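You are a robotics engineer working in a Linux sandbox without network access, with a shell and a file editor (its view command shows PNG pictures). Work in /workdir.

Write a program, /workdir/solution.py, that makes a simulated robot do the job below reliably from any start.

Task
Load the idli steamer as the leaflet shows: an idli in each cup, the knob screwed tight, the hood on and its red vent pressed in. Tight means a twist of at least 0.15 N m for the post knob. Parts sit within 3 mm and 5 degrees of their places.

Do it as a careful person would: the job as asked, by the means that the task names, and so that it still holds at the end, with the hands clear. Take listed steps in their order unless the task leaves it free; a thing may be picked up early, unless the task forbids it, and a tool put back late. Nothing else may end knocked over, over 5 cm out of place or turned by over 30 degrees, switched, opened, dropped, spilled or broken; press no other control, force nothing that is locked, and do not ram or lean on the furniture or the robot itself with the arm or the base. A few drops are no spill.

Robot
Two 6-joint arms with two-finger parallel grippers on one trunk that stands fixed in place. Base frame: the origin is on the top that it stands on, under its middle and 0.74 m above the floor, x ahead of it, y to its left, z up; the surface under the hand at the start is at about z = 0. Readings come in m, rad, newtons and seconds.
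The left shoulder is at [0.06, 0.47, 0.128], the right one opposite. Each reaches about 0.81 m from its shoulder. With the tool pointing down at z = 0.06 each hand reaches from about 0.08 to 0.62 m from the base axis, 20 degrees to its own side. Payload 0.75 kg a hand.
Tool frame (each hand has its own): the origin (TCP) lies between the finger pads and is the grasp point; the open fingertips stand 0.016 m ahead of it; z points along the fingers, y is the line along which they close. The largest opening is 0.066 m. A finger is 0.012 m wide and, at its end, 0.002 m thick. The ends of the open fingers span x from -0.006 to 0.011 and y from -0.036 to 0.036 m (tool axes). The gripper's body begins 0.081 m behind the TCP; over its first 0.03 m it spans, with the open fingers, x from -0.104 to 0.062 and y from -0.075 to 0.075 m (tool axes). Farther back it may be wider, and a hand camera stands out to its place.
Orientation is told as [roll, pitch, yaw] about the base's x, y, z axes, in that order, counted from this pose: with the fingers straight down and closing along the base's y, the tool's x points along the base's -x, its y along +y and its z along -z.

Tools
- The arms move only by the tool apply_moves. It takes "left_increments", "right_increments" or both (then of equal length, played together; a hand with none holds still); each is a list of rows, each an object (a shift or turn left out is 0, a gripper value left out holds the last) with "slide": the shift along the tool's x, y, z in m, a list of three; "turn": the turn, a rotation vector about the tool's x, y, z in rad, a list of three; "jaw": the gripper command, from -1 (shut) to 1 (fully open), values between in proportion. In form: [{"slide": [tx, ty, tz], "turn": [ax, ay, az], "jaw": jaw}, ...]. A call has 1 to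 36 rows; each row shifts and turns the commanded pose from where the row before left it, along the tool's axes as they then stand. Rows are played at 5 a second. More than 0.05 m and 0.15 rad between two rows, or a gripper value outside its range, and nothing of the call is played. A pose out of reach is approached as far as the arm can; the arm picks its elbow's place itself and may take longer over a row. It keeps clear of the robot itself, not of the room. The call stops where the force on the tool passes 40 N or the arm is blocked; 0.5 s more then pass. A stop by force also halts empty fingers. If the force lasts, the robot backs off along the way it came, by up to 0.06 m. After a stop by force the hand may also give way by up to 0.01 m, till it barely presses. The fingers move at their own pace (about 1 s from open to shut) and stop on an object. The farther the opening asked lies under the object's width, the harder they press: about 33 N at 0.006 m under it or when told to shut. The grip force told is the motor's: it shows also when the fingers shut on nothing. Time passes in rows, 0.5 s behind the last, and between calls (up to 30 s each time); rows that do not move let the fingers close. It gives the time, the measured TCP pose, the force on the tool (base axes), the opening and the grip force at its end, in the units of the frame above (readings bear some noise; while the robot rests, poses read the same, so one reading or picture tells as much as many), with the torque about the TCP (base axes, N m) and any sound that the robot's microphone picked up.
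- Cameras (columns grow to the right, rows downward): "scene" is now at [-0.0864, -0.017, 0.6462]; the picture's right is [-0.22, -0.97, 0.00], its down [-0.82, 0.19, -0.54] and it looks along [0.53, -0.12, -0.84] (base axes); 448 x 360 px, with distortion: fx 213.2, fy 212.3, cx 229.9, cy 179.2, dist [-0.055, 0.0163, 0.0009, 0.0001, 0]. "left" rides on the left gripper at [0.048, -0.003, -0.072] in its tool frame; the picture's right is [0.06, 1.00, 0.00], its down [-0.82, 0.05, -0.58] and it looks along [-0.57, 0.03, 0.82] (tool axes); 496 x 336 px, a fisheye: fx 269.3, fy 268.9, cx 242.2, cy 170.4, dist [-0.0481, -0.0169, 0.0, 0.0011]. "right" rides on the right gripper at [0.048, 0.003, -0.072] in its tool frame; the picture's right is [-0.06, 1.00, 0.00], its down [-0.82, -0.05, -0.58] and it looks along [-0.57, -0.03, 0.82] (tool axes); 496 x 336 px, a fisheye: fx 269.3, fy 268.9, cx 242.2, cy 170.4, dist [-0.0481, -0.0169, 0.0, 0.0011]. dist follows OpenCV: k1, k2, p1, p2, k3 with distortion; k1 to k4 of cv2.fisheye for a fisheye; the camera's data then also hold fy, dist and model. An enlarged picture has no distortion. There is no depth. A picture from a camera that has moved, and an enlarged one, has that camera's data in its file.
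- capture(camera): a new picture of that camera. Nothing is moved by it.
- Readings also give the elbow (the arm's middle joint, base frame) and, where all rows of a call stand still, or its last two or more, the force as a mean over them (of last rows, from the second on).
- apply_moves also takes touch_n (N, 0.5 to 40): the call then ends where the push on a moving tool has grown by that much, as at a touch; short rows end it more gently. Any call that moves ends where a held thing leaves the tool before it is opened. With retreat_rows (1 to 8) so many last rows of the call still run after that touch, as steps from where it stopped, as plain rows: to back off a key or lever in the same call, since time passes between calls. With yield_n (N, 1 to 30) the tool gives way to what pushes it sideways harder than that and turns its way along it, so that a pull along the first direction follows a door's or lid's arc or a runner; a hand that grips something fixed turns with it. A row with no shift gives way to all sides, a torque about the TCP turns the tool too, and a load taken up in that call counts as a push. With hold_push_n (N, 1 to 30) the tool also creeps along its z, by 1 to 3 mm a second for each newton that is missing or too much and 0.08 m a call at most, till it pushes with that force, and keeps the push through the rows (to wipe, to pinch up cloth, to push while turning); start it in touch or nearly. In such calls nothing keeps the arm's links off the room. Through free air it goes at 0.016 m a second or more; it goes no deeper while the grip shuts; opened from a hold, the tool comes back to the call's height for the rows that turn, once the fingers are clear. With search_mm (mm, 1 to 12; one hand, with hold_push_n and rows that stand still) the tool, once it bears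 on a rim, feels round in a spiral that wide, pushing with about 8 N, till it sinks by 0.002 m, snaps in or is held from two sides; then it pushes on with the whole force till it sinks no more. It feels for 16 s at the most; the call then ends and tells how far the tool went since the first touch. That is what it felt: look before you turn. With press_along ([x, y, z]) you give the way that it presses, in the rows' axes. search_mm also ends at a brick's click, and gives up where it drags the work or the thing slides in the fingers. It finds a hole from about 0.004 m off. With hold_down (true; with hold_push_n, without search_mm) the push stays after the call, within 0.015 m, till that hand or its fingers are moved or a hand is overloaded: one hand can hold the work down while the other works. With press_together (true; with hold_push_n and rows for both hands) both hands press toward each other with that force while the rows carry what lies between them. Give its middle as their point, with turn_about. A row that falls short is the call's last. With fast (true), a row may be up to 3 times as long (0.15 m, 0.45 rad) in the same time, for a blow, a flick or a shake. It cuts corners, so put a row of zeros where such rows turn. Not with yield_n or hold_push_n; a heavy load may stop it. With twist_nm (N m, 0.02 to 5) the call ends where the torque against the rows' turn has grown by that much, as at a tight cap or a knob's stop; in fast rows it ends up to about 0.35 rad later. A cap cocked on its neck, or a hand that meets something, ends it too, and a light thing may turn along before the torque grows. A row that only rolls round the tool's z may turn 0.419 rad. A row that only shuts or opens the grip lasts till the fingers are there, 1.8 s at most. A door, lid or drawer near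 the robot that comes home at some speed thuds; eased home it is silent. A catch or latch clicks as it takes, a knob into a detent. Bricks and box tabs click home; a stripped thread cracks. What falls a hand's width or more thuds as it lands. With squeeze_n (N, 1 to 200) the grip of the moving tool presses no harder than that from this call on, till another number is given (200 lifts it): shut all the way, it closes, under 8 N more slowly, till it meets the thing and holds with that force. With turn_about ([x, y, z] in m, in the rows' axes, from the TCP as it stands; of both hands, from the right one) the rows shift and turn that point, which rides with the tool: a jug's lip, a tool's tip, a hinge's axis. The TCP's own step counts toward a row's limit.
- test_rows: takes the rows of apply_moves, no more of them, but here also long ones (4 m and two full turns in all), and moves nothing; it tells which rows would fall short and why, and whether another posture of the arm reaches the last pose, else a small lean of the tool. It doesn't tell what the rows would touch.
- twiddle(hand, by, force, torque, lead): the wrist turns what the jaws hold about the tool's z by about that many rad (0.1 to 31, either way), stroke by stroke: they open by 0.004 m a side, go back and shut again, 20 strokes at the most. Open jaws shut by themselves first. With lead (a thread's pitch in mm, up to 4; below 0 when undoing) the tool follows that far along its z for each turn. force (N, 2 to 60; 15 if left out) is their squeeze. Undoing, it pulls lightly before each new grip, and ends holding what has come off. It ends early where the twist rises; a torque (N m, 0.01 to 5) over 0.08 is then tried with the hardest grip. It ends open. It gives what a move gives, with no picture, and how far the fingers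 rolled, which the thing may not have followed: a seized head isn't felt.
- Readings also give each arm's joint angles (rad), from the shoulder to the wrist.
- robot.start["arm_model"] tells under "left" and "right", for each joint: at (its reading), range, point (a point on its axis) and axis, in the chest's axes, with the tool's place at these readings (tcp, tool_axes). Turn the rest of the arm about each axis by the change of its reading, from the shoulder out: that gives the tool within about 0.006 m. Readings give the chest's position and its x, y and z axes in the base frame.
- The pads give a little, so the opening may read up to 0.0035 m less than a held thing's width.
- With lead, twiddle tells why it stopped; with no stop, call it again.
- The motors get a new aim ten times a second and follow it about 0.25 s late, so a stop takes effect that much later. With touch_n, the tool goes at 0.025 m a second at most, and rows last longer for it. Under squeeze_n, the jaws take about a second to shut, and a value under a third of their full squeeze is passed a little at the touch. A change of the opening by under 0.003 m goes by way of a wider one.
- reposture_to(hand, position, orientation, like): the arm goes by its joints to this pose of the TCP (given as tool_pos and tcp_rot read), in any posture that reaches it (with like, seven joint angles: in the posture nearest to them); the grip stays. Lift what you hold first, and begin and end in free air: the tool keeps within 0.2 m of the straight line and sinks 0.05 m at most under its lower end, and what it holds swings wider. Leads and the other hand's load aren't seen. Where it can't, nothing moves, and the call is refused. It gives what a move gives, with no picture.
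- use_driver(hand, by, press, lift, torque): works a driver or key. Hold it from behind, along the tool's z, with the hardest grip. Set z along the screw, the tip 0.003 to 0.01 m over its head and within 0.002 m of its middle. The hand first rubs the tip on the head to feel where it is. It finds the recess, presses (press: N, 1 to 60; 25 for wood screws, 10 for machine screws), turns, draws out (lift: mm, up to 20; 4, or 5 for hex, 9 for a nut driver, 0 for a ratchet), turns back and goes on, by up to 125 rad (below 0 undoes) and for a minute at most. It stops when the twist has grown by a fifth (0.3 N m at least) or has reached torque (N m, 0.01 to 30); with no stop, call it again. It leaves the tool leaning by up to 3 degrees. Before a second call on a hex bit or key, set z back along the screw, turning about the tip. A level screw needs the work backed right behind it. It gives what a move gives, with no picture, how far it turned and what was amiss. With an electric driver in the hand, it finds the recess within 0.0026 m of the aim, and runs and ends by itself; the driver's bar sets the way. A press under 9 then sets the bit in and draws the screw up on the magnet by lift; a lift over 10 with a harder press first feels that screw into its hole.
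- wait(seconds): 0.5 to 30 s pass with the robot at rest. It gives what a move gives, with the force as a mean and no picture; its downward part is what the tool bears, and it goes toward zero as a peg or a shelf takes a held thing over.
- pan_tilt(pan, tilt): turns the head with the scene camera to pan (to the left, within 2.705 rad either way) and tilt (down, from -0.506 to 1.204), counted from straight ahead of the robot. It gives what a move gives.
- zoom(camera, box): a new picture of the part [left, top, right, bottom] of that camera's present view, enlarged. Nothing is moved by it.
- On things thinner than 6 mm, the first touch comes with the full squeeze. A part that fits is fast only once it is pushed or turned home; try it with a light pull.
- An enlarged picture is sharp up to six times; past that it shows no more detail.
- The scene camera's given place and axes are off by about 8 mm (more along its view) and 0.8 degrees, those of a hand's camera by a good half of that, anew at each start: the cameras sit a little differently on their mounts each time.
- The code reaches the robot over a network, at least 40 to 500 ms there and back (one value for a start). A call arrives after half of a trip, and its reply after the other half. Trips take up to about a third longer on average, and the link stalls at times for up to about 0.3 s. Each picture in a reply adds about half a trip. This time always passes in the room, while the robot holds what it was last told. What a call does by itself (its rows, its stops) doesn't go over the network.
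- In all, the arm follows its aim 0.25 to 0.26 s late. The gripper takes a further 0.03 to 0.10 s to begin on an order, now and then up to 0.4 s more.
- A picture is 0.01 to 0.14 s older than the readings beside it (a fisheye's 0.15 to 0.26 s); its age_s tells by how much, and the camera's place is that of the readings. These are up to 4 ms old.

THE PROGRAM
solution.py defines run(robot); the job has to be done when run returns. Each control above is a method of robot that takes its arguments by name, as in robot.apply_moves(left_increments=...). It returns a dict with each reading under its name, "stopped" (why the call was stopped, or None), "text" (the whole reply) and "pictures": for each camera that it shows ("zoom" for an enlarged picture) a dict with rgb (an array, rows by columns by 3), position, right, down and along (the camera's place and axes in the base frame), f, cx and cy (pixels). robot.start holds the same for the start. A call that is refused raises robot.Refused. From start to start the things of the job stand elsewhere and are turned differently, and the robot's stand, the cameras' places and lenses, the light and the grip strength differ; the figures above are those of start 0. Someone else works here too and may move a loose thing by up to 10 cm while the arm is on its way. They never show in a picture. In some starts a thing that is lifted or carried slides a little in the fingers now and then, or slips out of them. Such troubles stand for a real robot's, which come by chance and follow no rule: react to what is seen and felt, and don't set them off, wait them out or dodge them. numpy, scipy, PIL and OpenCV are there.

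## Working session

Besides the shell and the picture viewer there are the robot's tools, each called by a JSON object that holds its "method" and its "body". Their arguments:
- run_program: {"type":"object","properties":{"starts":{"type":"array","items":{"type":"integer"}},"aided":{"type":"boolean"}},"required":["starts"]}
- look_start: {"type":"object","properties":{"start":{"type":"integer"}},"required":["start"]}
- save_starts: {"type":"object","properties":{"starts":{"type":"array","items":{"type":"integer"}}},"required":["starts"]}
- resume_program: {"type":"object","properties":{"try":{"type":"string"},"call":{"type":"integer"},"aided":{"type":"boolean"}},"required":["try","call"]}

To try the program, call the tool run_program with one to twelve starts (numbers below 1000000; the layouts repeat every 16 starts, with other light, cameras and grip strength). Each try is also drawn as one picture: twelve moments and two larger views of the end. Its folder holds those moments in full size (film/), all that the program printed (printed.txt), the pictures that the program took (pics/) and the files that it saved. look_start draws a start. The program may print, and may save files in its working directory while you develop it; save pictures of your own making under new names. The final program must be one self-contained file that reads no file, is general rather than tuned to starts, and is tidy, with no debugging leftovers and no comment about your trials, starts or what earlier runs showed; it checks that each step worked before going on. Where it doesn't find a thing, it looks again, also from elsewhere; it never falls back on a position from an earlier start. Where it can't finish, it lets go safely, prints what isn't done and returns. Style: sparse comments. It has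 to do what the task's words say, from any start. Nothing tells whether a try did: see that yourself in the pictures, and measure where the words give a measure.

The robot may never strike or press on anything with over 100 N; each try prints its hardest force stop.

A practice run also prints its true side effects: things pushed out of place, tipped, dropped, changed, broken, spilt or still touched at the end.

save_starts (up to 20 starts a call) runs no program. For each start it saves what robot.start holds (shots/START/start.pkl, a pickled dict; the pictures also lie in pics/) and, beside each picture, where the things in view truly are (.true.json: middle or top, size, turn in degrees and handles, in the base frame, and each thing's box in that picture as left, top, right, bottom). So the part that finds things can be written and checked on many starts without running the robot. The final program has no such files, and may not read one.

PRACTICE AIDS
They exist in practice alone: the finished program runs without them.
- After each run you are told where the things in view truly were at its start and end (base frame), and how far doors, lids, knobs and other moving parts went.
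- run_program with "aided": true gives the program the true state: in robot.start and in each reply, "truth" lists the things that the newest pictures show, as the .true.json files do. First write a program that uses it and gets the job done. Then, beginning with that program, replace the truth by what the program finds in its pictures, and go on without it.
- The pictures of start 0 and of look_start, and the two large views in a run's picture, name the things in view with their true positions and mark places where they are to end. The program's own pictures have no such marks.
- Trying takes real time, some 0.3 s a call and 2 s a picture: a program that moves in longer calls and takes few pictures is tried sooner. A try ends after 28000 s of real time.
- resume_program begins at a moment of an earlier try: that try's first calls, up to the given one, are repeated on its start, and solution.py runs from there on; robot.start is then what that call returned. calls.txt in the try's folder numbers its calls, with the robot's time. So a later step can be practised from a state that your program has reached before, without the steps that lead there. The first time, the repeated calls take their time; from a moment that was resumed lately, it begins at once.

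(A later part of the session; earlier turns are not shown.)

```bash
cd /workdir && cat src/p7_work.py
```

```text
# ------------------------------------------------------- taking and putting

YAWS = rad(np.arange(0, 360, 7.5))
THIRDS = THIRD * np.arange(3)
SQUEEZE = {CAKE: 10, MOULD: 200, KNOB: 200, VENT: 200, HOOD: 200}
HOVER = {CAKE: .05, MOULD: .085, KNOB: .05, VENT: .05, HOOD: .06}
SPIRAL = np.vstack([np.zeros(3), .002 * circle(6), .004 * circle(10)])
SLIDES = [EYE, shift(0, 0, .006), shift(0, 0, -.006), shift(.006), shift(-.006), shift(0, 0, .012)]
SWINGS = list(turn('y', np.outer([.15, .3, .45, .6, .8], [1, -1]).ravel()))
HOOD_TILTS = np.arange(40, 61, 5)
CLEARING = np.array([.25, -.08, 0])


def up(height, T):
    return shift(0, 0, height) @ T


def back(T, way):
    return T @ shift(0, 0, -way)


def opening(kind, spare):
    return min(kind.width + spare, OPEN)


def grasps(kind, tilts):
    """Tool poses in the part's own frame, by tilt and yaw."""
    return back(shift(*kind.middle) @ hand(YAWS, rad(tilts)[:, None]), kind.depth)


def resting(kind, angle):
    """The pose of a part that lies tipped by angle, with its middle over the origin."""
    T = turn('y', angle) @ shift(*-kind.middle)
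    return up(-put(T, kind.hull)[:, 2].min(), T)


def passes(G, way, rise):
    """The poses that a hand goes through at G: drawn back along the fingers, there, and lifted."""
    return np.stack([back(G, way), back(G, way / 2), G, up(rise / 2, G), up(rise, G)], -3)


def best_of(fits):
    """The first fit that is good enough, else the best, where the first has a start."""
    tried = []
    for fit in fits:
        if fit.strength > .85:
            return fit
        tried.append(fit)
    return max(tried, key=lambda fit: fit.strength + .07 * (fit is tried[0]))


class Hands(World):

    def screens(self, thing):
        """What may hide the thing from a hand's camera."""
        return [(t.kind.shape, t.T) for t in self.things if t is not thing and not t.missing and norm(t.place - thing.place) < .2]

    def sight(self, arm, thing, doubt, cam=None):
        """The pose of a thing as the hand's camera sees it, sought within doubt of its known place; or None."""
        kind = thing.kind
        cam = cam or arm.picture(None if kind is DISH else thing.hull(doubt))
        tip = .03 if kind is CAKE or thing.aboard and kind is not DISH else .005
        prior = (.008, .008, .002 if thing.aboard or kind is CAKE else .0012, tip, tip, .1 if kind is MOULD else .001)

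        def guesses():
            if doubt < .01 or thing.aboard or lean(thing.T) > .3:
                yield thing.T
            for _, place in seek(cam, kind, thing.place, doubt, 3) if doubt >= .01 else ():
                guess = shift(*place - thing.place) @ thing.T
                if kind is MOULD and norm(place - thing.place) > .015:
                    guess = guess @ turn('z', wrap(heading(mould_pose(cam, place)) - heading(guess), THIRD))
                yield guess
            if doubt >= .01 and not thing.aboard:
                yield from shift(*np.vstack([np.zeros(3), .007 * circle(5)]).T) @ thing.T

        def fitted(T):
            return Fit([cam], POST if kind is DISH else kind.shape, T, narrowing(cam, put(T, kind.middle), min(doubt, .006)),
                       prior, self.screens(thing), shift(*kind.middle))

        fit = best_of(map(fitted, guesses()))
        if kind is CAKE and .5 < fit.strength < .85:        # it may lean on something
            fit = best_of([fit, fitted(fit.T)])
        ray, sunk = put(fit.T, kind.middle) - cam.pose[:3, 3], -.002 - put(fit.T, kind.hull)[:, 2].min()
        return shift(*ray * max(sunk, 0) / min(ray[2], -.02)) @ fit.T if fit.good else None     # nothing lies under the table

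    def look(self, arm, thing, doubt=.025, cam=None):
        """Brings a thing's pose up to date; the whole steamer goes with any part that sits on it."""
        T = self.sight(arm, thing, doubt, cam)
        if T is not None and thing.home:
            self.move_steamer(thing, T)
        elif T is not None:
            thing.T = T
        return T is not None

    def pick_cost(self, arm, thing, tilts, gone=(), extra=()):
        kind = thing.kind
        poses = thing.T @ grasps(kind, tilts)
        cost = self.space(thing, *gone, extra=extra).cost(arm, passes(poses, HOVER[kind], .03), opening(kind, .013))
        for pose in thing.failed:
            cost += 3 * ramp(norm((poses - pose)[..., :3, :3].reshape(*cost.shape, 9)), 1.2, 0)
        return cost

    def put_cost(self, arm, thing, target, tilts, rise):
        """By tilt and grasp yaw, for the best of the turns that the part may be given at target."""
        kind = thing.kind
        cost = self.space(thing).cost(arm, passes(target @ grasps(kind, tilts), .03, rise), opening(kind, .008))
        if kind is MOULD and target[2, 3] > .01:
            return np.tile(cost.reshape(len(tilts), 3, -1).min(1), 3)
        return cost.min(1, keepdims=True)

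    def distrust(self, thing):
        """The thing has to be found anew."""
        thing.missing, thing.aboard = not thing.home, thing.home
        self.phantoms.append(thing.place)

    def grasp(self, arm, thing, tilts, later):
        """Shuts the fingers on the thing with the best grasp, given what each would cost later on."""
        kind = thing.kind
        for _ in range(3):
            cost, before = self.pick_cost(arm, thing, tilts) + later, thing.place
            if not np.isfinite(cost).any():
                self.distrust(thing)
                raise Trouble('there is no room to grasp the ' + kind.name)
            grasp = grasps(kind, tilts)[np.unravel_index(cost.argmin(), cost.shape)]
            thing.failed.append(thing.T @ grasp)
            self.go(arm, back(thing.T @ grasp, HOVER[kind]))
            if not self.look(arm, thing):
                self.distrust(thing)
                raise Trouble('the %s is not where it was' % kind.name)
            if norm(thing.place - before) < .01:
                break
            thing.failed.pop()
        goal = thing.T @ grasp
        arm.jaws(opening(kind, .013))
        arm.slide(back(goal, .012))
        arm.slide(goal, speed=.04, free=False)
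        if not arm.settle(goal, [0, 0, kind.depth], (.001, .001, .025)) and norm((arm.tool() - goal)[:3, 3]) > .003:
            arm.slide(back(goal, .04), free=False)
            raise Trouble('the fingers did not get round the ' + kind.name)
        arm.jaws(0, squeeze_n=SQUEEZE[kind])
        arm.load, arm.grip = thing, inv(arm.tool()) @ thing.T
        arm.grip[1, 3] -= put(arm.grip, kind.middle)[1]
        self.check_grip(arm)

    def take(self, arm, thing, tilts, later):
        self.grasp(arm, thing, tilts, later)
        thing.aboard = thing.fallen = False
        arm.slide(up(.025, arm.tool()))
        self.look_at_load(arm)
        thing.failed = []

    def check_grip(self, arm):
        thing = arm.load
        thing.T = arm.tool() @ arm.grip
        if abs(arm.width + .001 - thing.kind.width) > .005:
            arm.load, thing.missing, thing.aboard = None, not thing.home, thing.home
            raise Trouble('the %s is not in the fingers' % thing.kind.name)

    def look_at_load(self, arm):
        """Measures how the load lies in the fingers; returns how far it has slid."""
        self.check_grip(arm)
        thing, kind = arm.load, arm.load.kind
        cam, before = arm.picture(thing.hull(.012)), thing.hull()
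        prior = (.002 if kind is KNOB else .004, .0007, .004, .015, .04 if kind in (CAKE, KNOB) else .1, .015)

        def fitted(T, doubt):
            return Fit([cam], kind.shape, T, narrowing(cam, put(T, kind.middle), doubt), prior, pivot=inv(T) @ pads)

        pads = arm.tool() @ shift(0, 0, kind.depth)
        fit = fitted(thing.T, .002)
        for slips, enough in ((SLIDES, .85), (SWINGS[:2 if kind is CAKE else None], .6 if kind in SMALL else .85)):
            if fit.strength < enough:
                fit = best_of(itertools.chain([fit], (fitted(pads @ slip @ inv(pads) @ thing.T, .006) for slip in slips)))
        if norm(put(fit.T, kind.hull) - put(thing.T, kind.hull)).max() > .003:
            fit = fitted(fit.T, .003)
        if fit.strength < .45:
            if thing.fallen:        # it is only being put aside
                return 0.
            thing.fallen = True
            raise Trouble('the %s lies badly in the fingers' % kind.name)
        thing.T, arm.grip = fit.T, inv(arm.tool()) @ fit.T
        return norm(thing.hull() - before).max()

    def room(self, arm, target, rise, turns=YAWS):
        """The cost of putting the load at target, for each of the turns about target's axis."""
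        poses = target @ turn('z', turns) @ inv(arm.grip)
        return self.space().cost(arm, passes(poses, .03, rise), opening(arm.load.kind, .008))

    def bring(self, arm, target, rise, turns=YAWS):
        """Carries the load to rise above target; returns the best of the turns."""
        cost = self.room(arm, target, rise, turns)
        if not np.isfinite(cost).any():
            raise Trouble('no room to put the %s down' % arm.load.kind.name)
        turned = turn('z', turns[cost.argmin()])
        self.go(arm, up(rise, target @ turned @ inv(arm.grip)))
        if self.look_at_load(arm) > .004 and not np.isfinite(self.room(arm, target @ turned, rise, np.zeros(1))).all():
            raise Trouble('the %s has slid too far in the fingers' % arm.load.kind.name)
        return turned

    def aim(self, arm, T, slack):
        """Moves the load to T, closely."""
        for _ in range(3):
            arm.slide(T @ inv(arm.grip), speed=.05)
            arm.settle(T @ inv(arm.grip), arm.grip[:3, 3], slack)
            if self.look_at_load(arm) < .0012:
                break

    def lower(self, arm, T, speed=.04):
        """Moves the load toward T, in touch with something; returns how far it stays above."""
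        arm.slide(T @ inv(arm.grip), speed=speed, free=False)
        self.check_grip(arm)
        return arm.load.place[2] - T[2, 3]

    def release(self, arm, way=.03):
        thing, arm.load = arm.load, None
        arm.jaws(opening(thing.kind, .008))
        arm.slide(back(arm.tool(), way))

    def set_down(self, arm, spot):
        thing = arm.load
        spot = spot @ self.bring(arm, spot, .03)
        self.lower(arm, up(-.002, spot))
        self.release(arm)
        thing.T = shift(*put(thing.T, thing.kind.middle)[:2]) @ turn('z', heading(thing.T))

    def spots(self, thing):
        """Free places on the table, the handiest first."""
        radius = thing.kind.columns[0, 2] + .028
        places = self.bare[self.bare[:, 2] > radius] * [1, 1, 0]
        places = places[self.vacant(places, radius, thing) & (places[:, 0] > .1)]
        return shift(*places[np.argsort(norm(places - CLEARING))].T)

    def relay(self, thing, tilts, gone=(), extra=()):
        """Moves a thing to where the right hand can grasp it with one of the tilts, if there is such a place."""
        anyhow = np.arange(-30, 61, 10)
        for arm in sorted(self.arms, key=lambda arm: norm(thing.place - arm.foot[:3, 3]) + .1 * (arm is self.left)):
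            pick = self.pick_cost(arm, thing, anyhow)
            for spot in self.spots(thing)[:120 * (pick.min() < 12):3]:
                if self.pick_cost(self.right, Thing(thing.kind, spot), tilts, [thing, *gone], extra).min() < 1.5:
                    later = self.put_cost(arm, thing, spot, anyhow, .03)
                    if later.min() < 1.5 and (pick + later).min() < 14:
                        self.park(self.left if arm is self.right else self.right)
                        self.take(arm, thing, anyhow, later)
                        self.set_down(arm, spot)
                        self.park(self.left)
                        return
        for hood in self.all(HOOD, aboard=False) if thing.kind in SMALL else ():        # it may be what hems the thing in
            if self.pick_cost(self.right, thing, anyhow).min() > 12 > self.pick_cost(self.right, thing, anyhow, [hood]).min():
                self.relay(hood, HOOD_TILTS)

    def toppled(self, thing):
        """Looks from close by how a part lies that may have fallen, and whether it is there at all."""
        arm, kind = self.right, thing.kind
        if not any(self.view(arm, thing.place + [0, 0, .012], *way, .14) for way in ((0, 0), (50, 20), (-50, 20), (0, 35))):
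            return False
        cam = arm.picture(thing.hull(.03))
        tips, play = (rad([25, 55]), .1) if kind is CAKE else (rad([50, 90]), .01)
        rests = [EYE] + [resting(kind, np.pi)] * (kind is not CAKE) + [turn('z', yaw) @ resting(kind, tip) for yaw in YAWS[::4] for tip in tips]
        fits = [self.lying(cam, thing, kind.shape, T, play) for _, place in seek(cam, kind, thing.place * [1, 1, 0], .03) for T in shift(*place) @ rests]
        fits = [fit for fit in fits if fit.good or kind is not CAKE]
        if not fits:
            self.distrust(thing)
            return False
        thing.T = max((fit.T for fit in fits), key=lambda T: sharpness(cam, kind.shape, T) + .3 * (lean(T) < .3))
        return lean(thing.T) > .3 or kind is CAKE and self.upturned(thing)

    def lying(self, cam, thing, shape, T, play):
        """The fit of a part that lies on the table about as T tells."""
        return Fit([cam], shape, T, narrowing(cam, T[:3, 3], .006), (.008, .008, .003, play, play, .3), self.screens(thing),
                   inv(T) @ shift(*put(T, thing.kind.middle)))

    def upturned(self, idli):
        """Whether an idli has its flat side up, which shows only from low down."""
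        arm, tilts = self.right, np.array([50, 55])
        cost = self.pick_cost(arm, Thing(CAKE, shift(*idli.place[:2], .003)), tilts)
        if cost.min() < 2:
            idli.fallen = False
            self.go(arm, back(shift(*idli.place[:2], .003) @ grasps(CAKE, tilts)[np.unravel_index(cost.argmin(), cost.shape)], .06))
            cam = arm.picture(idli.hull(.025))
            for _, place in seek(cam, CAKE, idli.place * [1, 1, 0], .03):
                fit = self.lying(cam, idli, FLAT_SIDE, shift(*place) @ resting(CAKE, np.pi), .05)
                if self.lying(cam, idli, FLAT_SIDE, fit.T, .05).strength > .85:
                    idli.T = shift(*idli.place[:2], .002) @ resting(CAKE, np.pi)
        return lean(idli.T) > .3

    def stand_up(self, thing):
        """Brings a toppled part upright by quarter turns, with a new grasp for each; an idli tips over the rest of the way itself."""
        arm, kind = self.right, thing.kind
        tilts, halfway = np.arange(-135, 136, 10), resting(kind, np.pi / 2)
        if kind is CAKE:
            tilts, halfway = np.r_[-40:41:10, 140], up(.004, resting(kind, rad(77)))
        for _ in range(5):
            thing.fallen = self.toppled(thing)
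            if not thing.fallen:
                return
            pick, options = self.pick_cost(arm, thing, tilts), []
            for spot in self.spots(thing)[:48:16]:
                stood = self.put_cost(arm, thing, spot, tilts, .03)
                options.append((stood, spot))
                for T in () if (pick + stood).min() < 6 else spot @ turn('z', YAWS[::4]) @ halfway:
                    after = (self.pick_cost(arm, Thing(kind, T), tilts, [thing]) + stood).min()
                    options.append((self.put_cost(arm, thing, T, tilts, .03) + min(after, 10) + 6, T))
            later, goal = min(options, key=lambda option: (pick + option[0]).min())
            self.take(arm, thing, tilts, later)
            self.set_down(arm, goal)
        raise Trouble('the %s does not stand up' % kind.name)
```

```bash
cd /workdir && cat src/p8_steps.py
```

```text
# ------------------------------------------------------------------ the job

ROLL_LIMIT = 2.7
KNOB_SEAT, VENT_SEAT, HOOD_TOP = (COLLAR + 3 * HUB) * MM, .1663, .176
TIGHT = .3
TRIES = 7


class Job(Hands):

    def __init__(self, robot):
        super().__init__(robot)
        self.checked = 0

    def seated(self, kind):
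        return [t for t in self.all(kind) if t.home]

    def lacking(self, kind):
        return COUNT[kind] - sum(not t.missing for t in self.all(kind))

    def locate(self, kind):
        """Seeks things that are not accounted for: from the head, then with the hand where the head cannot see."""
        if self.lacking(kind):
            self.survey()
        self.tend(kind)
        if self.lacking(kind) and kind is KNOB and self.checked == 3:
            self.search_post()
        tall = [t.place * [1, 1, 0] for t in self.all(DISH) + self.all(HOOD, aboard=False)]
        lost = [t.place * [1, 1, 0] for t in self.all(kind) if t.missing]
        for point in lost + [p + .15 * unit(p) for p in tall] + list(grid([.3, -.17, 0], (.12, .3), (.24, .3))):
            if self.lacking(kind) and any(self.view(self.right, point, *way, .26) for way in ((0, -10), (40, 5), (-40, 5), (0, 30))):
                cam = self.right.picture()
                self.mask(cam)
                self.match(kind, cam, [fit for fit in self.detect(cam, kind, point, .16, min(COUNT[kind], 5)) if fit.good])
                self.tend(kind)

    def tend(self, kind):
        for thing in self.all(kind, aboard=False):
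            if thing.fallen and not thing.missing and kind in SMALL:
                self.stand_up(thing)

    def search_mould(self):
        """An idli that was lost on the way may have fallen on the top mould."""
        cam, mould = self.inspect(), self.tiers[-1]
        taken = np.array([mould.place] + [t.place for t in self.all(CAKE, aboard=True) if t.place[2] > mould.place[2] - .003])
        doubtful = sorted(self.all(CAKE, aboard=False), key=lambda t: 2 * t.missing + t.fallen)
        for _, place in seek(cam, CAKE, mould.place + [0, 0, .007], .07, 2, lambda X: norm((X[:, None] - taken)[..., :2]).min(1) > .03):
            fit = Fit([cam], CAKE.shape, shift(*place), narrowing(cam, place, .006), (.008, .008, .004, .1, .1, .001),
                      self.screens(mould), shift(*CAKE.middle))
            if doubtful and fit.good and abs(fit.T[2, 3] - place[2]) < .012:
                idli = doubtful.pop()
                idli.T, idli.aboard, idli.missing = fit.T, True, False
                idli.home = any(norm(put(fit.T, CAKE.middle) - put(cup, CAKE.middle)) < .003 for cup in self.cups())

    def search_post(self):
        """A knob that was lost from the hand may still be on the post."""
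        cam = self.inspect()
        for score, place in seek(cam, KNOB, put(self.one(DISH).T, [0, 0, KNOB_SEAT + .004]), .006):
            for knob in self.all(KNOB) if score > .5 else ():
                knob.T, knob.aboard, knob.missing = shift(*place), True, False

    def find(self, kind):
        """The things of a kind that are still to be put; one that lies badly on the steamer comes first."""
        self.locate(kind)
        found = [t for t in self.all(kind) if not t.home and not t.missing]
        if not found:
            raise Trouble('no %s was found' % kind.name)
        return [t for t in found if t.aboard] or found

    def inspect(self):
        """Measures from above where the steamer stands; returns the picture."""
        arm, dish = self.right, self.one(DISH)
        top = (self.tiers or [dish])[-1]
        for yaw, tilt in ((0, -5), (-40, 5), (30, 15)):
            if self.view(arm, top.place + [0, 0, .02], yaw, tilt, max(.2, .26 - top.place[2])):
                cam = arm.picture(np.vstack([dish.hull(.01), top.hull(.015)]))
                if self.look(arm, top, .025, cam):
                    self.look(arm, dish, .003, cam)
                    return cam
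        raise Trouble('the steamer is not where it was')

    def thread(self, arm, seat, top, depth, slack):
        """Lowers the load by depth into or over what it meets at the height top above seat."""
        for offset in SPIRAL:
            there = shift(*offset) @ seat
            self.aim(arm, up(top + .0025, there), slack)
            if self.lower(arm, up(top - depth, there), speed=.02) < depth / 2:
                return there
            self.lower(arm, up(top + .006, there))
            self.look_at_load(arm)
        raise Trouble('the %s does not go on' % arm.load.kind.name)

    def full_stack(self):
        """Stand-ins for the steamer when it is loaded."""
        top = up((COLLAR + 2 * HUB) * MM, self.one(DISH).T)
        return [Thing(MOULD, top)] + [Thing(CAKE, top @ shift(*(cup + [0, 0, CUP_FLOOR]) * MM)) for cup in CUPS]

    def make_room(self):
        """The knob and the vent are moved now if the loaded steamer would be in the way of taking them."""
        gone, extra = self.all(MOULD, aboard=False) + self.all(CAKE, aboard=False), self.full_stack()
        for kind, tilts in ((KNOB, np.zeros(1)), (VENT, np.arange(0, 31, 10))):
            self.locate(kind)
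            for thing in self.all(kind, aboard=False):
                if not thing.missing and self.pick_cost(self.right, thing, tilts, gone, extra).min() > 4:
                    self.relay(thing, tilts, gone, extra)
            gone, extra = gone + self.all(KNOB) + self.all(HOOD), extra + [Thing(HOOD, up(LEDGE * MM, self.one(DISH).T))]

    def draw_steamer(self):
        """Carries the steamer a little way off by its post if the hood leaves the hand no room at the cups."""
        arm, dish, hood, tilts = self.right, self.one(DISH), self.one(HOOD), np.arange(35, 56, 5)
        if not hood or len(self.tiers) > 2 or norm(hood.place - dish.place) > .195:
            return
        self.inspect()
        places = dish.place + .03 * circle(24)
        vacant = self.vacant(places, .092, *[t for t in self.things if t.aboard])
        way = shift(*places[(norm(places - hood.place) + .015 * vacant).argmax()] - dish.place)
        stud = up(.152 - KNOB.middle[2], dish.T)        # it is gripped as a knob would be that sat there
        cost = sum(self.pick_cost(arm, Thing(KNOB, T), tilts, [dish]) for T in (stud, way @ stud))
        if not np.isfinite(cost).any():
            raise Trouble('there is no room to grasp the post')
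        G = stud @ grasps(KNOB, tilts)[np.unravel_index(cost.argmin(), cost.shape)]
        self.go(arm, back(G, .05))
        arm.jaws(.04)
        arm.slide(G)
        arm.settle(G, [0, 0, KNOB.depth], (.001, .001, .025))
        arm.jaws(0, squeeze_n=SQUEEZE[KNOB])
        if arm.width > .004:
            arm.slide(up(.005, G), up(.005, way @ G), way @ G, speed=.03, free=False)
            self.move_steamer(dish, way @ dish.T)
        arm.jaws(.04)
        arm.slide(back(arm.tool(), .05))
        self.survey()

    def stack_mould(self):
        arm, dish, tilts = self.right, self.one(DISH), np.arange(35, 56, 5)
        if self.tiers:
            self.survey()
        else:
            self.inspect()
            self.draw_steamer()
            self.find_post()
        self.make_room()
        height = (COLLAR + HUB * len(self.tiers)) * MM
        top = STUD_TOP * MM - height
        mould = min(self.find(MOULD), key=lambda t: norm(t.place - SHOULDER['right']))
        later = self.put_cost(arm, mould, up(height, dish.T), tilts, top + .015)
        if norm(mould.place - SHOULDER['right']) > .735 or not (self.pick_cost(arm, mould, tilts) + later).min() < later.min() + 3:
            self.relay(mould, tilts)
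        self.inspect()
        self.take(arm, mould, tilts, later)
        seat = up(height, dish.T)
        seat = seat @ self.bring(arm, seat, top + .015, THIRDS)
        self.check_steamer()
        seat = self.thread(arm, seat, top, .012, (.0006, .001, .012))
        if self.lower(arm, up(-.002, seat)) > .005 and self.lower(arm, up(-.012, seat)) > .015:
            self.lower(arm, up(top + .01, seat))
            raise Trouble('the mould does not go down the post')
        mould.T, mould.aboard, mould.home = seat, True, True
        self.tiers.append(mould)
        self.release(arm, .06)
        self.look(arm, mould, .007)

    def cups(self):
        return [upright(self.tiers[-1].T @ shift(*(cup + [0, 0, CUP_FLOOR]) * MM)) for cup in CUPS]

    def fill_cup(self):
        arm, mould, tilts = self.right, self.tiers[-1], np.arange(-25, 26, 5)
        self.draw_steamer()
        loose = self.find(CAKE)
        plans = {i: self.put_cost(arm, loose[0], cup, tilts, .035) for i, cup in enumerate(self.cups())
                 if all(norm(t.place - cup[:3, 3]) > .02 for t in self.seated(CAKE))}
        order = sorted(plans, key=lambda i: -min(plans[i].min(), 50) + 99 * np.isinf(plans[i].min()))
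        later = plans[order[0]]
        if not np.isfinite(later).any():
            raise Trouble('there is no room at the cups')
        # Those that the growing stack will hem in go first.
        costs = [(self.pick_cost(arm, t, tilts) + later).min() - min(self.pick_cost(arm, t, tilts[::2], extra=self.full_stack()).min(), 8)
                 for t in loose]
        idli = loose[np.argmin(costs)]
        if not np.isfinite(min(costs)):
            self.relay(idli, tilts[[later.argmin()]])
        self.take(arm, idli, tilts, later)

        def cup(index, off):
            """Where the idli is let go: with the fingertips over the cup's rim, off farther from the post."""
            T = self.cups()[index]
            tips = put(T @ inv(arm.grip), np.vstack(finger_points(arm.width)))[:, 2].min()
            return up(max(.002, mould.place[2] + CUP_RIM * MM + .002 - tips), shift(*off * unit((T[:3, 3] - mould.place) * [1, 1, 0])) @ T)

        index, off = min(itertools.product(order, (.006, .003, 0)),
                         key=lambda way: self.room(arm, cup(*way), .035).min() - 400 * way[1] + 40 * order.index(way[0]))
        turned = self.bring(arm, cup(index, off), .035)
        cam = arm.picture(mould.hull(.007))
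        if not self.look(arm, mould, .007, cam):
            self.check_steamer()
        cam.cover(idli.hull())
        rgb, seen = cam.read(cam.project(put(self.cups()[index], grid([0, 0, .008], .016, .004))))
        if seen.sum() > 8 and tint(rgb, 'white')[seen].mean() > .7:
            raise Trouble('the cup is taken')
        arm.slide(up(.006, cup(index, .7 * off)) @ turned @ inv(arm.grip))
        self.aim(arm, cup(index, .0005) @ turned, (.0008, .001, .04))
        idli.T, idli.aboard = self.cups()[index], True
        self.release(arm, .04)
        cam = arm.picture()
        self.look(arm, mould, .004, cam)
        self.check_cup(idli, cam, .004)

    def check_cup(self, idli, cam, slack):
        T = self.sight(self.right, idli, .006, cam)
        idli.home = T is None or norm(put(T, CAKE.middle)[:2] - put(idli.T, CAKE.middle)[:2]) < slack
        if not idli.home:
            idli.T = T
            raise Trouble('an idli does not sit in its cup')
        rgb, seen = cam.read(cam.project(put(idli.T, circle(12) * .012 + CAKE.middle)))
        if T is None and (tint(rgb, 'orange') * seen).mean() > .8:
            idli.home, idli.aboard, idli.missing = False, False, True
            raise Trouble('a cup is empty')

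    def check_tier(self):
        """Looks at the full mould from above."""
        cam, mould = self.inspect(), self.tiers[-1]
        for idli in self.seated(CAKE):
            if idli.place[2] > mould.place[2] - .003:
                self.check_cup(idli, cam, .003)
        self.checked = len(self.tiers)

    def set_knob(self):
        arm, knob, tilts = self.right, self.find(KNOB)[0], np.zeros(1)
        if knob.aboard:
            return
        dish = self.one(DISH)
        later = self.put_cost(arm, knob, up(STUD_TOP * MM, dish.T), tilts, .035)
        if not (self.pick_cost(arm, knob, tilts) + later).min() < 12:
            self.relay(knob, tilts)
        self.take(arm, knob, tilts, later)
        turned = self.bring(arm, up(STUD_TOP * MM, dish.T), .035)
        if not self.look(arm, self.tiers[-1], .007):
            self.check_steamer()
        seat = up(STUD_TOP * MM, dish.T) @ turned
        self.aim(arm, up(.003, seat), (.0005, .001, .012))
        self.lower(arm, up(-.004, seat), speed=.015)
        knob.aboard = True

    def stroke(self, arm):
        """Turns the knob as far as the wrist goes, bearing down so that the dish stays; False where the twist rose."""
        while arm.q[5] < ROLL_LIMIT - .1:
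            arm.press(13)
            if not arm.roll(min(ROLL_LIMIT - arm.q[5], 2.1), .06, twist_nm=.13):
                return False
        return True

    def tighten(self, arm):
        """Turns on in small steps; returns the twist that was reached."""
        arm.press(10)
        level, felt = arm.tool()[2, 3], [0, 0, 0]
        while len(felt) < 25 and np.mean(felt[-3:]) < TIGHT and arm.tool()[2, 3] > level - .003 and arm.roll(.03, .04):
            felt.append(arm.reply['right_moment'][2])
        return np.mean(felt[-3:])

    def regrip(self, arm, knob):
        if arm.load:
            arm.press(0)
            arm.load = None
            arm.jaws(.054)
        else:
            cost = self.pick_cost(arm, knob, np.zeros(1))[0]
            above = up(.05, upright(knob.T) @ grasps(KNOB, np.zeros(1))[0, cost.argmin()])
            self.go(arm, above)
            arm.jaws(.054)
            if self.look(arm, knob, .012):
                arm.slide(shift(*put(knob.T, KNOB.middle) - put(above, [0, 0, KNOB.depth])) @ above)
        arm.roll(-ROLL_LIMIT - arm.q[5], .4)
        knob.T = upright(knob.T)
        T = self.sight(arm, knob, .005)
        if T is None:
            knob.aboard, knob.missing = False, True
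            raise Trouble('the knob is not to be seen on the post')
        dish = self.one(DISH)
        self.move_steamer(dish, shift(*(T - dish.T)[:2, 3]) @ dish.T)
        knob.T = upright(T)
        goal = shift(*put(T, KNOB.middle)) @ turn('z', heading(arm.tool() @ DOWN)) @ DOWN @ shift(-.001, 0, -KNOB.depth - .001)
        arm.settle(goal, [0, 0, KNOB.depth], (.001, .0015, .025))
        arm.jaws(0, squeeze_n=SQUEEZE[KNOB])
        arm.load, arm.grip = knob, inv(arm.tool()) @ knob.T
        self.check_grip(arm)

    def screw_knob(self):
        arm, knob, dish = self.right, self.one(KNOB), self.one(DISH)
        snug, felt = not arm.load, 0
        for _ in range(14):
            if snug or arm.q[5] > ROLL_LIMIT - .1:
                self.regrip(arm, knob)
            height = knob.place[2] - dish.place[2]
            if snug:
                felt = self.tighten(arm)
            snug = felt > TIGHT / 2 if snug else not self.stroke(arm)
            self.check_grip(arm)
            if felt >= TIGHT:
                break
        arm.press(0)
        self.release(arm, .04)
        knob.T = up(height, dish.T)
        if felt < TIGHT or height > KNOB_SEAT + .004:
            raise Trouble('the knob does not come tight on the mould')
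        knob.T, knob.home = up(KNOB_SEAT, dish.T), True

    def put_hood(self):
        arm, dish, tilts, rise = self.right, self.one(DISH), HOOD_TILTS, .175
        self.survey()
        self.make_room()
        hood = self.find(HOOD)[0]
        later = self.put_cost(arm, hood, up(LEDGE * MM, dish.T), tilts, rise)
        if not hood.aboard:
            if not (self.pick_cost(arm, hood, tilts) + later).min() < later.min() + 8:
                self.relay(hood, tilts)
            self.inspect()
        self.take(arm, hood, tilts, later)
        seat = up(LEDGE * MM, dish.T)
        seat = seat @ self.bring(arm, seat, rise)
        self.check_steamer()
        self.aim(arm, up(.03, seat), (.001, .002, .01))
        seat = self.thread(arm, seat, .009, .01, (.0006, .001, .01))
        hood.aboard = True
        self.release(arm, .06)
        self.look(arm, hood, .007)
        off = put(hood.T, HOOD.middle) - put(seat, HOOD.middle)
        if norm(off[:2]) > .004 or off[2] > .003:
            raise Trouble('the hood does not sit in the dish')
        hood.T, hood.home = shift(*off) @ seat, True

    def press_vent(self):
        arm, vent, hood, tilts = self.right, self.find(VENT)[0], self.one(HOOD), np.arange(0, 31, 10)
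        later = self.put_cost(arm, vent, up(HOOD_TOP, hood.T), tilts, .03)
        if not (self.pick_cost(arm, vent, tilts) + later).min() < 12:
            self.relay(vent, tilts)
        self.take(arm, vent, tilts, later)
        turned = self.bring(arm, up(HOOD_TOP, hood.T), .03)
        if not self.look(arm, hood, .007):
            self.check_steamer()
        arm.heard = []
        seat = self.thread(arm, up(VENT_SEAT, hood.T) @ turned, HOOD_TOP - VENT_SEAT, .0075, (.0005, .001, .015))
        vent.T, vent.aboard = up(.0015, seat), True
        self.release(arm, .04)
        if not self.look(arm, vent, .005) or norm(vent.place - put(hood.T, [0, 0, VENT_SEAT])) > .006:
            raise Trouble('the vent is not in the hood')
        self.push(arm, put(vent.T, [0, 0, VENT.rings[-1, 1]]))
        if arm.heard[-1:] != ['snap']:
            raise Trouble('the vent did not snap in')
        vent.home = True

    def push(self, arm, point):
        """Presses down on the point with the shut fingertips till something snaps."""
        tips = np.array([[-.002, 0, .016], [.008, 0, .016]])
        T = arm.tool()
        corners = put(T, tips)
        T = shift(*point - [*corners.mean(0)[:2], corners[:, 2].min()]) @ T
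        arm.jaws(0, squeeze_n=SQUEEZE[CAKE])
        arm.slide(up(.012, T))
        arm.slide(up(.001, T), speed=.03, free=False)
        for force in (10, 16, 22, 28):
            if 'snap' not in arm.heard:
                arm.press(force)
        arm.press(0)
        arm.slide(up(.04, arm.tool()))

    def put_aside(self, arm):
        """Frees the hand: the load is left on the steamer if it is there, else set down on the table, upright if that can be done."""
        self.check_grip(arm)
        thing = arm.load
        if thing.aboard:
            arm.press(0)
            return self.release(arm, .04)
        held = shift(*-put(thing.T, thing.kind.middle)[:2], -thing.hull()[:, 2].min()) @ thing.T
        for pose, height in itertools.product((EYE, held), (0, .004, .008, .016)):
            for spot in self.spots(thing)[:150:5] @ up(height, pose):
                if self.room(arm, spot, .03).min() < 4 + 500 * height:
                    thing.fallen |= pose is held
                    return self.set_down(arm, spot)
        raise Trouble('there is no free place for the ' + thing.kind.name)

    def recover(self):
        for arm in self.arms:
            any(self.attempt(self.put_aside, arm) for _ in range(3) if arm.load)
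            if arm.load:        # the last resort: down where it is, till it touches
                arm.load.missing = True
                arm.slide(up(-arm.load.hull()[:, 2].min(), arm.tool()), free=False, touch_n=10)
                self.release(arm)
            arm.jaws(OPEN)
        if self.calibrated:
            self.survey()
        if self.checked < len(self.tiers):
            self.search_mould()

    def remaining(self):
        """The steps that are still to be done, in their order."""
        tiers, idlis, knob = len(self.tiers), len(self.seated(CAKE)), self.one(KNOB)
        steps = [] if self.calibrated else [self.calibrate]
        for tier in range(1, 4):
            steps += [self.stack_mould] * (tiers < tier) + [self.fill_cup] * min(3, 3 * tier - idlis)
            steps += [self.check_tier] * (self.checked < tier)
        steps += [self.set_knob] * (not (knob and knob.aboard))
        return steps + [s for s, kind in ((self.screw_knob, KNOB), (self.put_hood, HOOD), (self.press_vent, VENT)) if not self.seated(kind)]

    def attempt(self, action, *arguments):
        try:
            action(*arguments)
        except (Trouble, self.robot.Refused, ValueError, ArithmeticError, LookupError) as trouble:
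            print('%s: %s' % (action.__name__.replace('_', ' '), trouble))
            return False
        return True


def run(robot):
    job = Job(robot)
    fewest, failures = np.inf, 0
    while job.remaining() and failures < TRIES:
        if len(job.remaining()) < fewest:
            fewest, failures = len(job.remaining()), 0
        if not job.attempt(job.remaining()[0]):
            failures += 1
            any(job.attempt(job.recover) for _ in range(4))
    for arm in job.arms:
        job.attempt(job.park, arm)
    if job.remaining():
        print('Not done:', ', '.join(action.__name__.replace('_', ' ') for action in job.remaining()))
```

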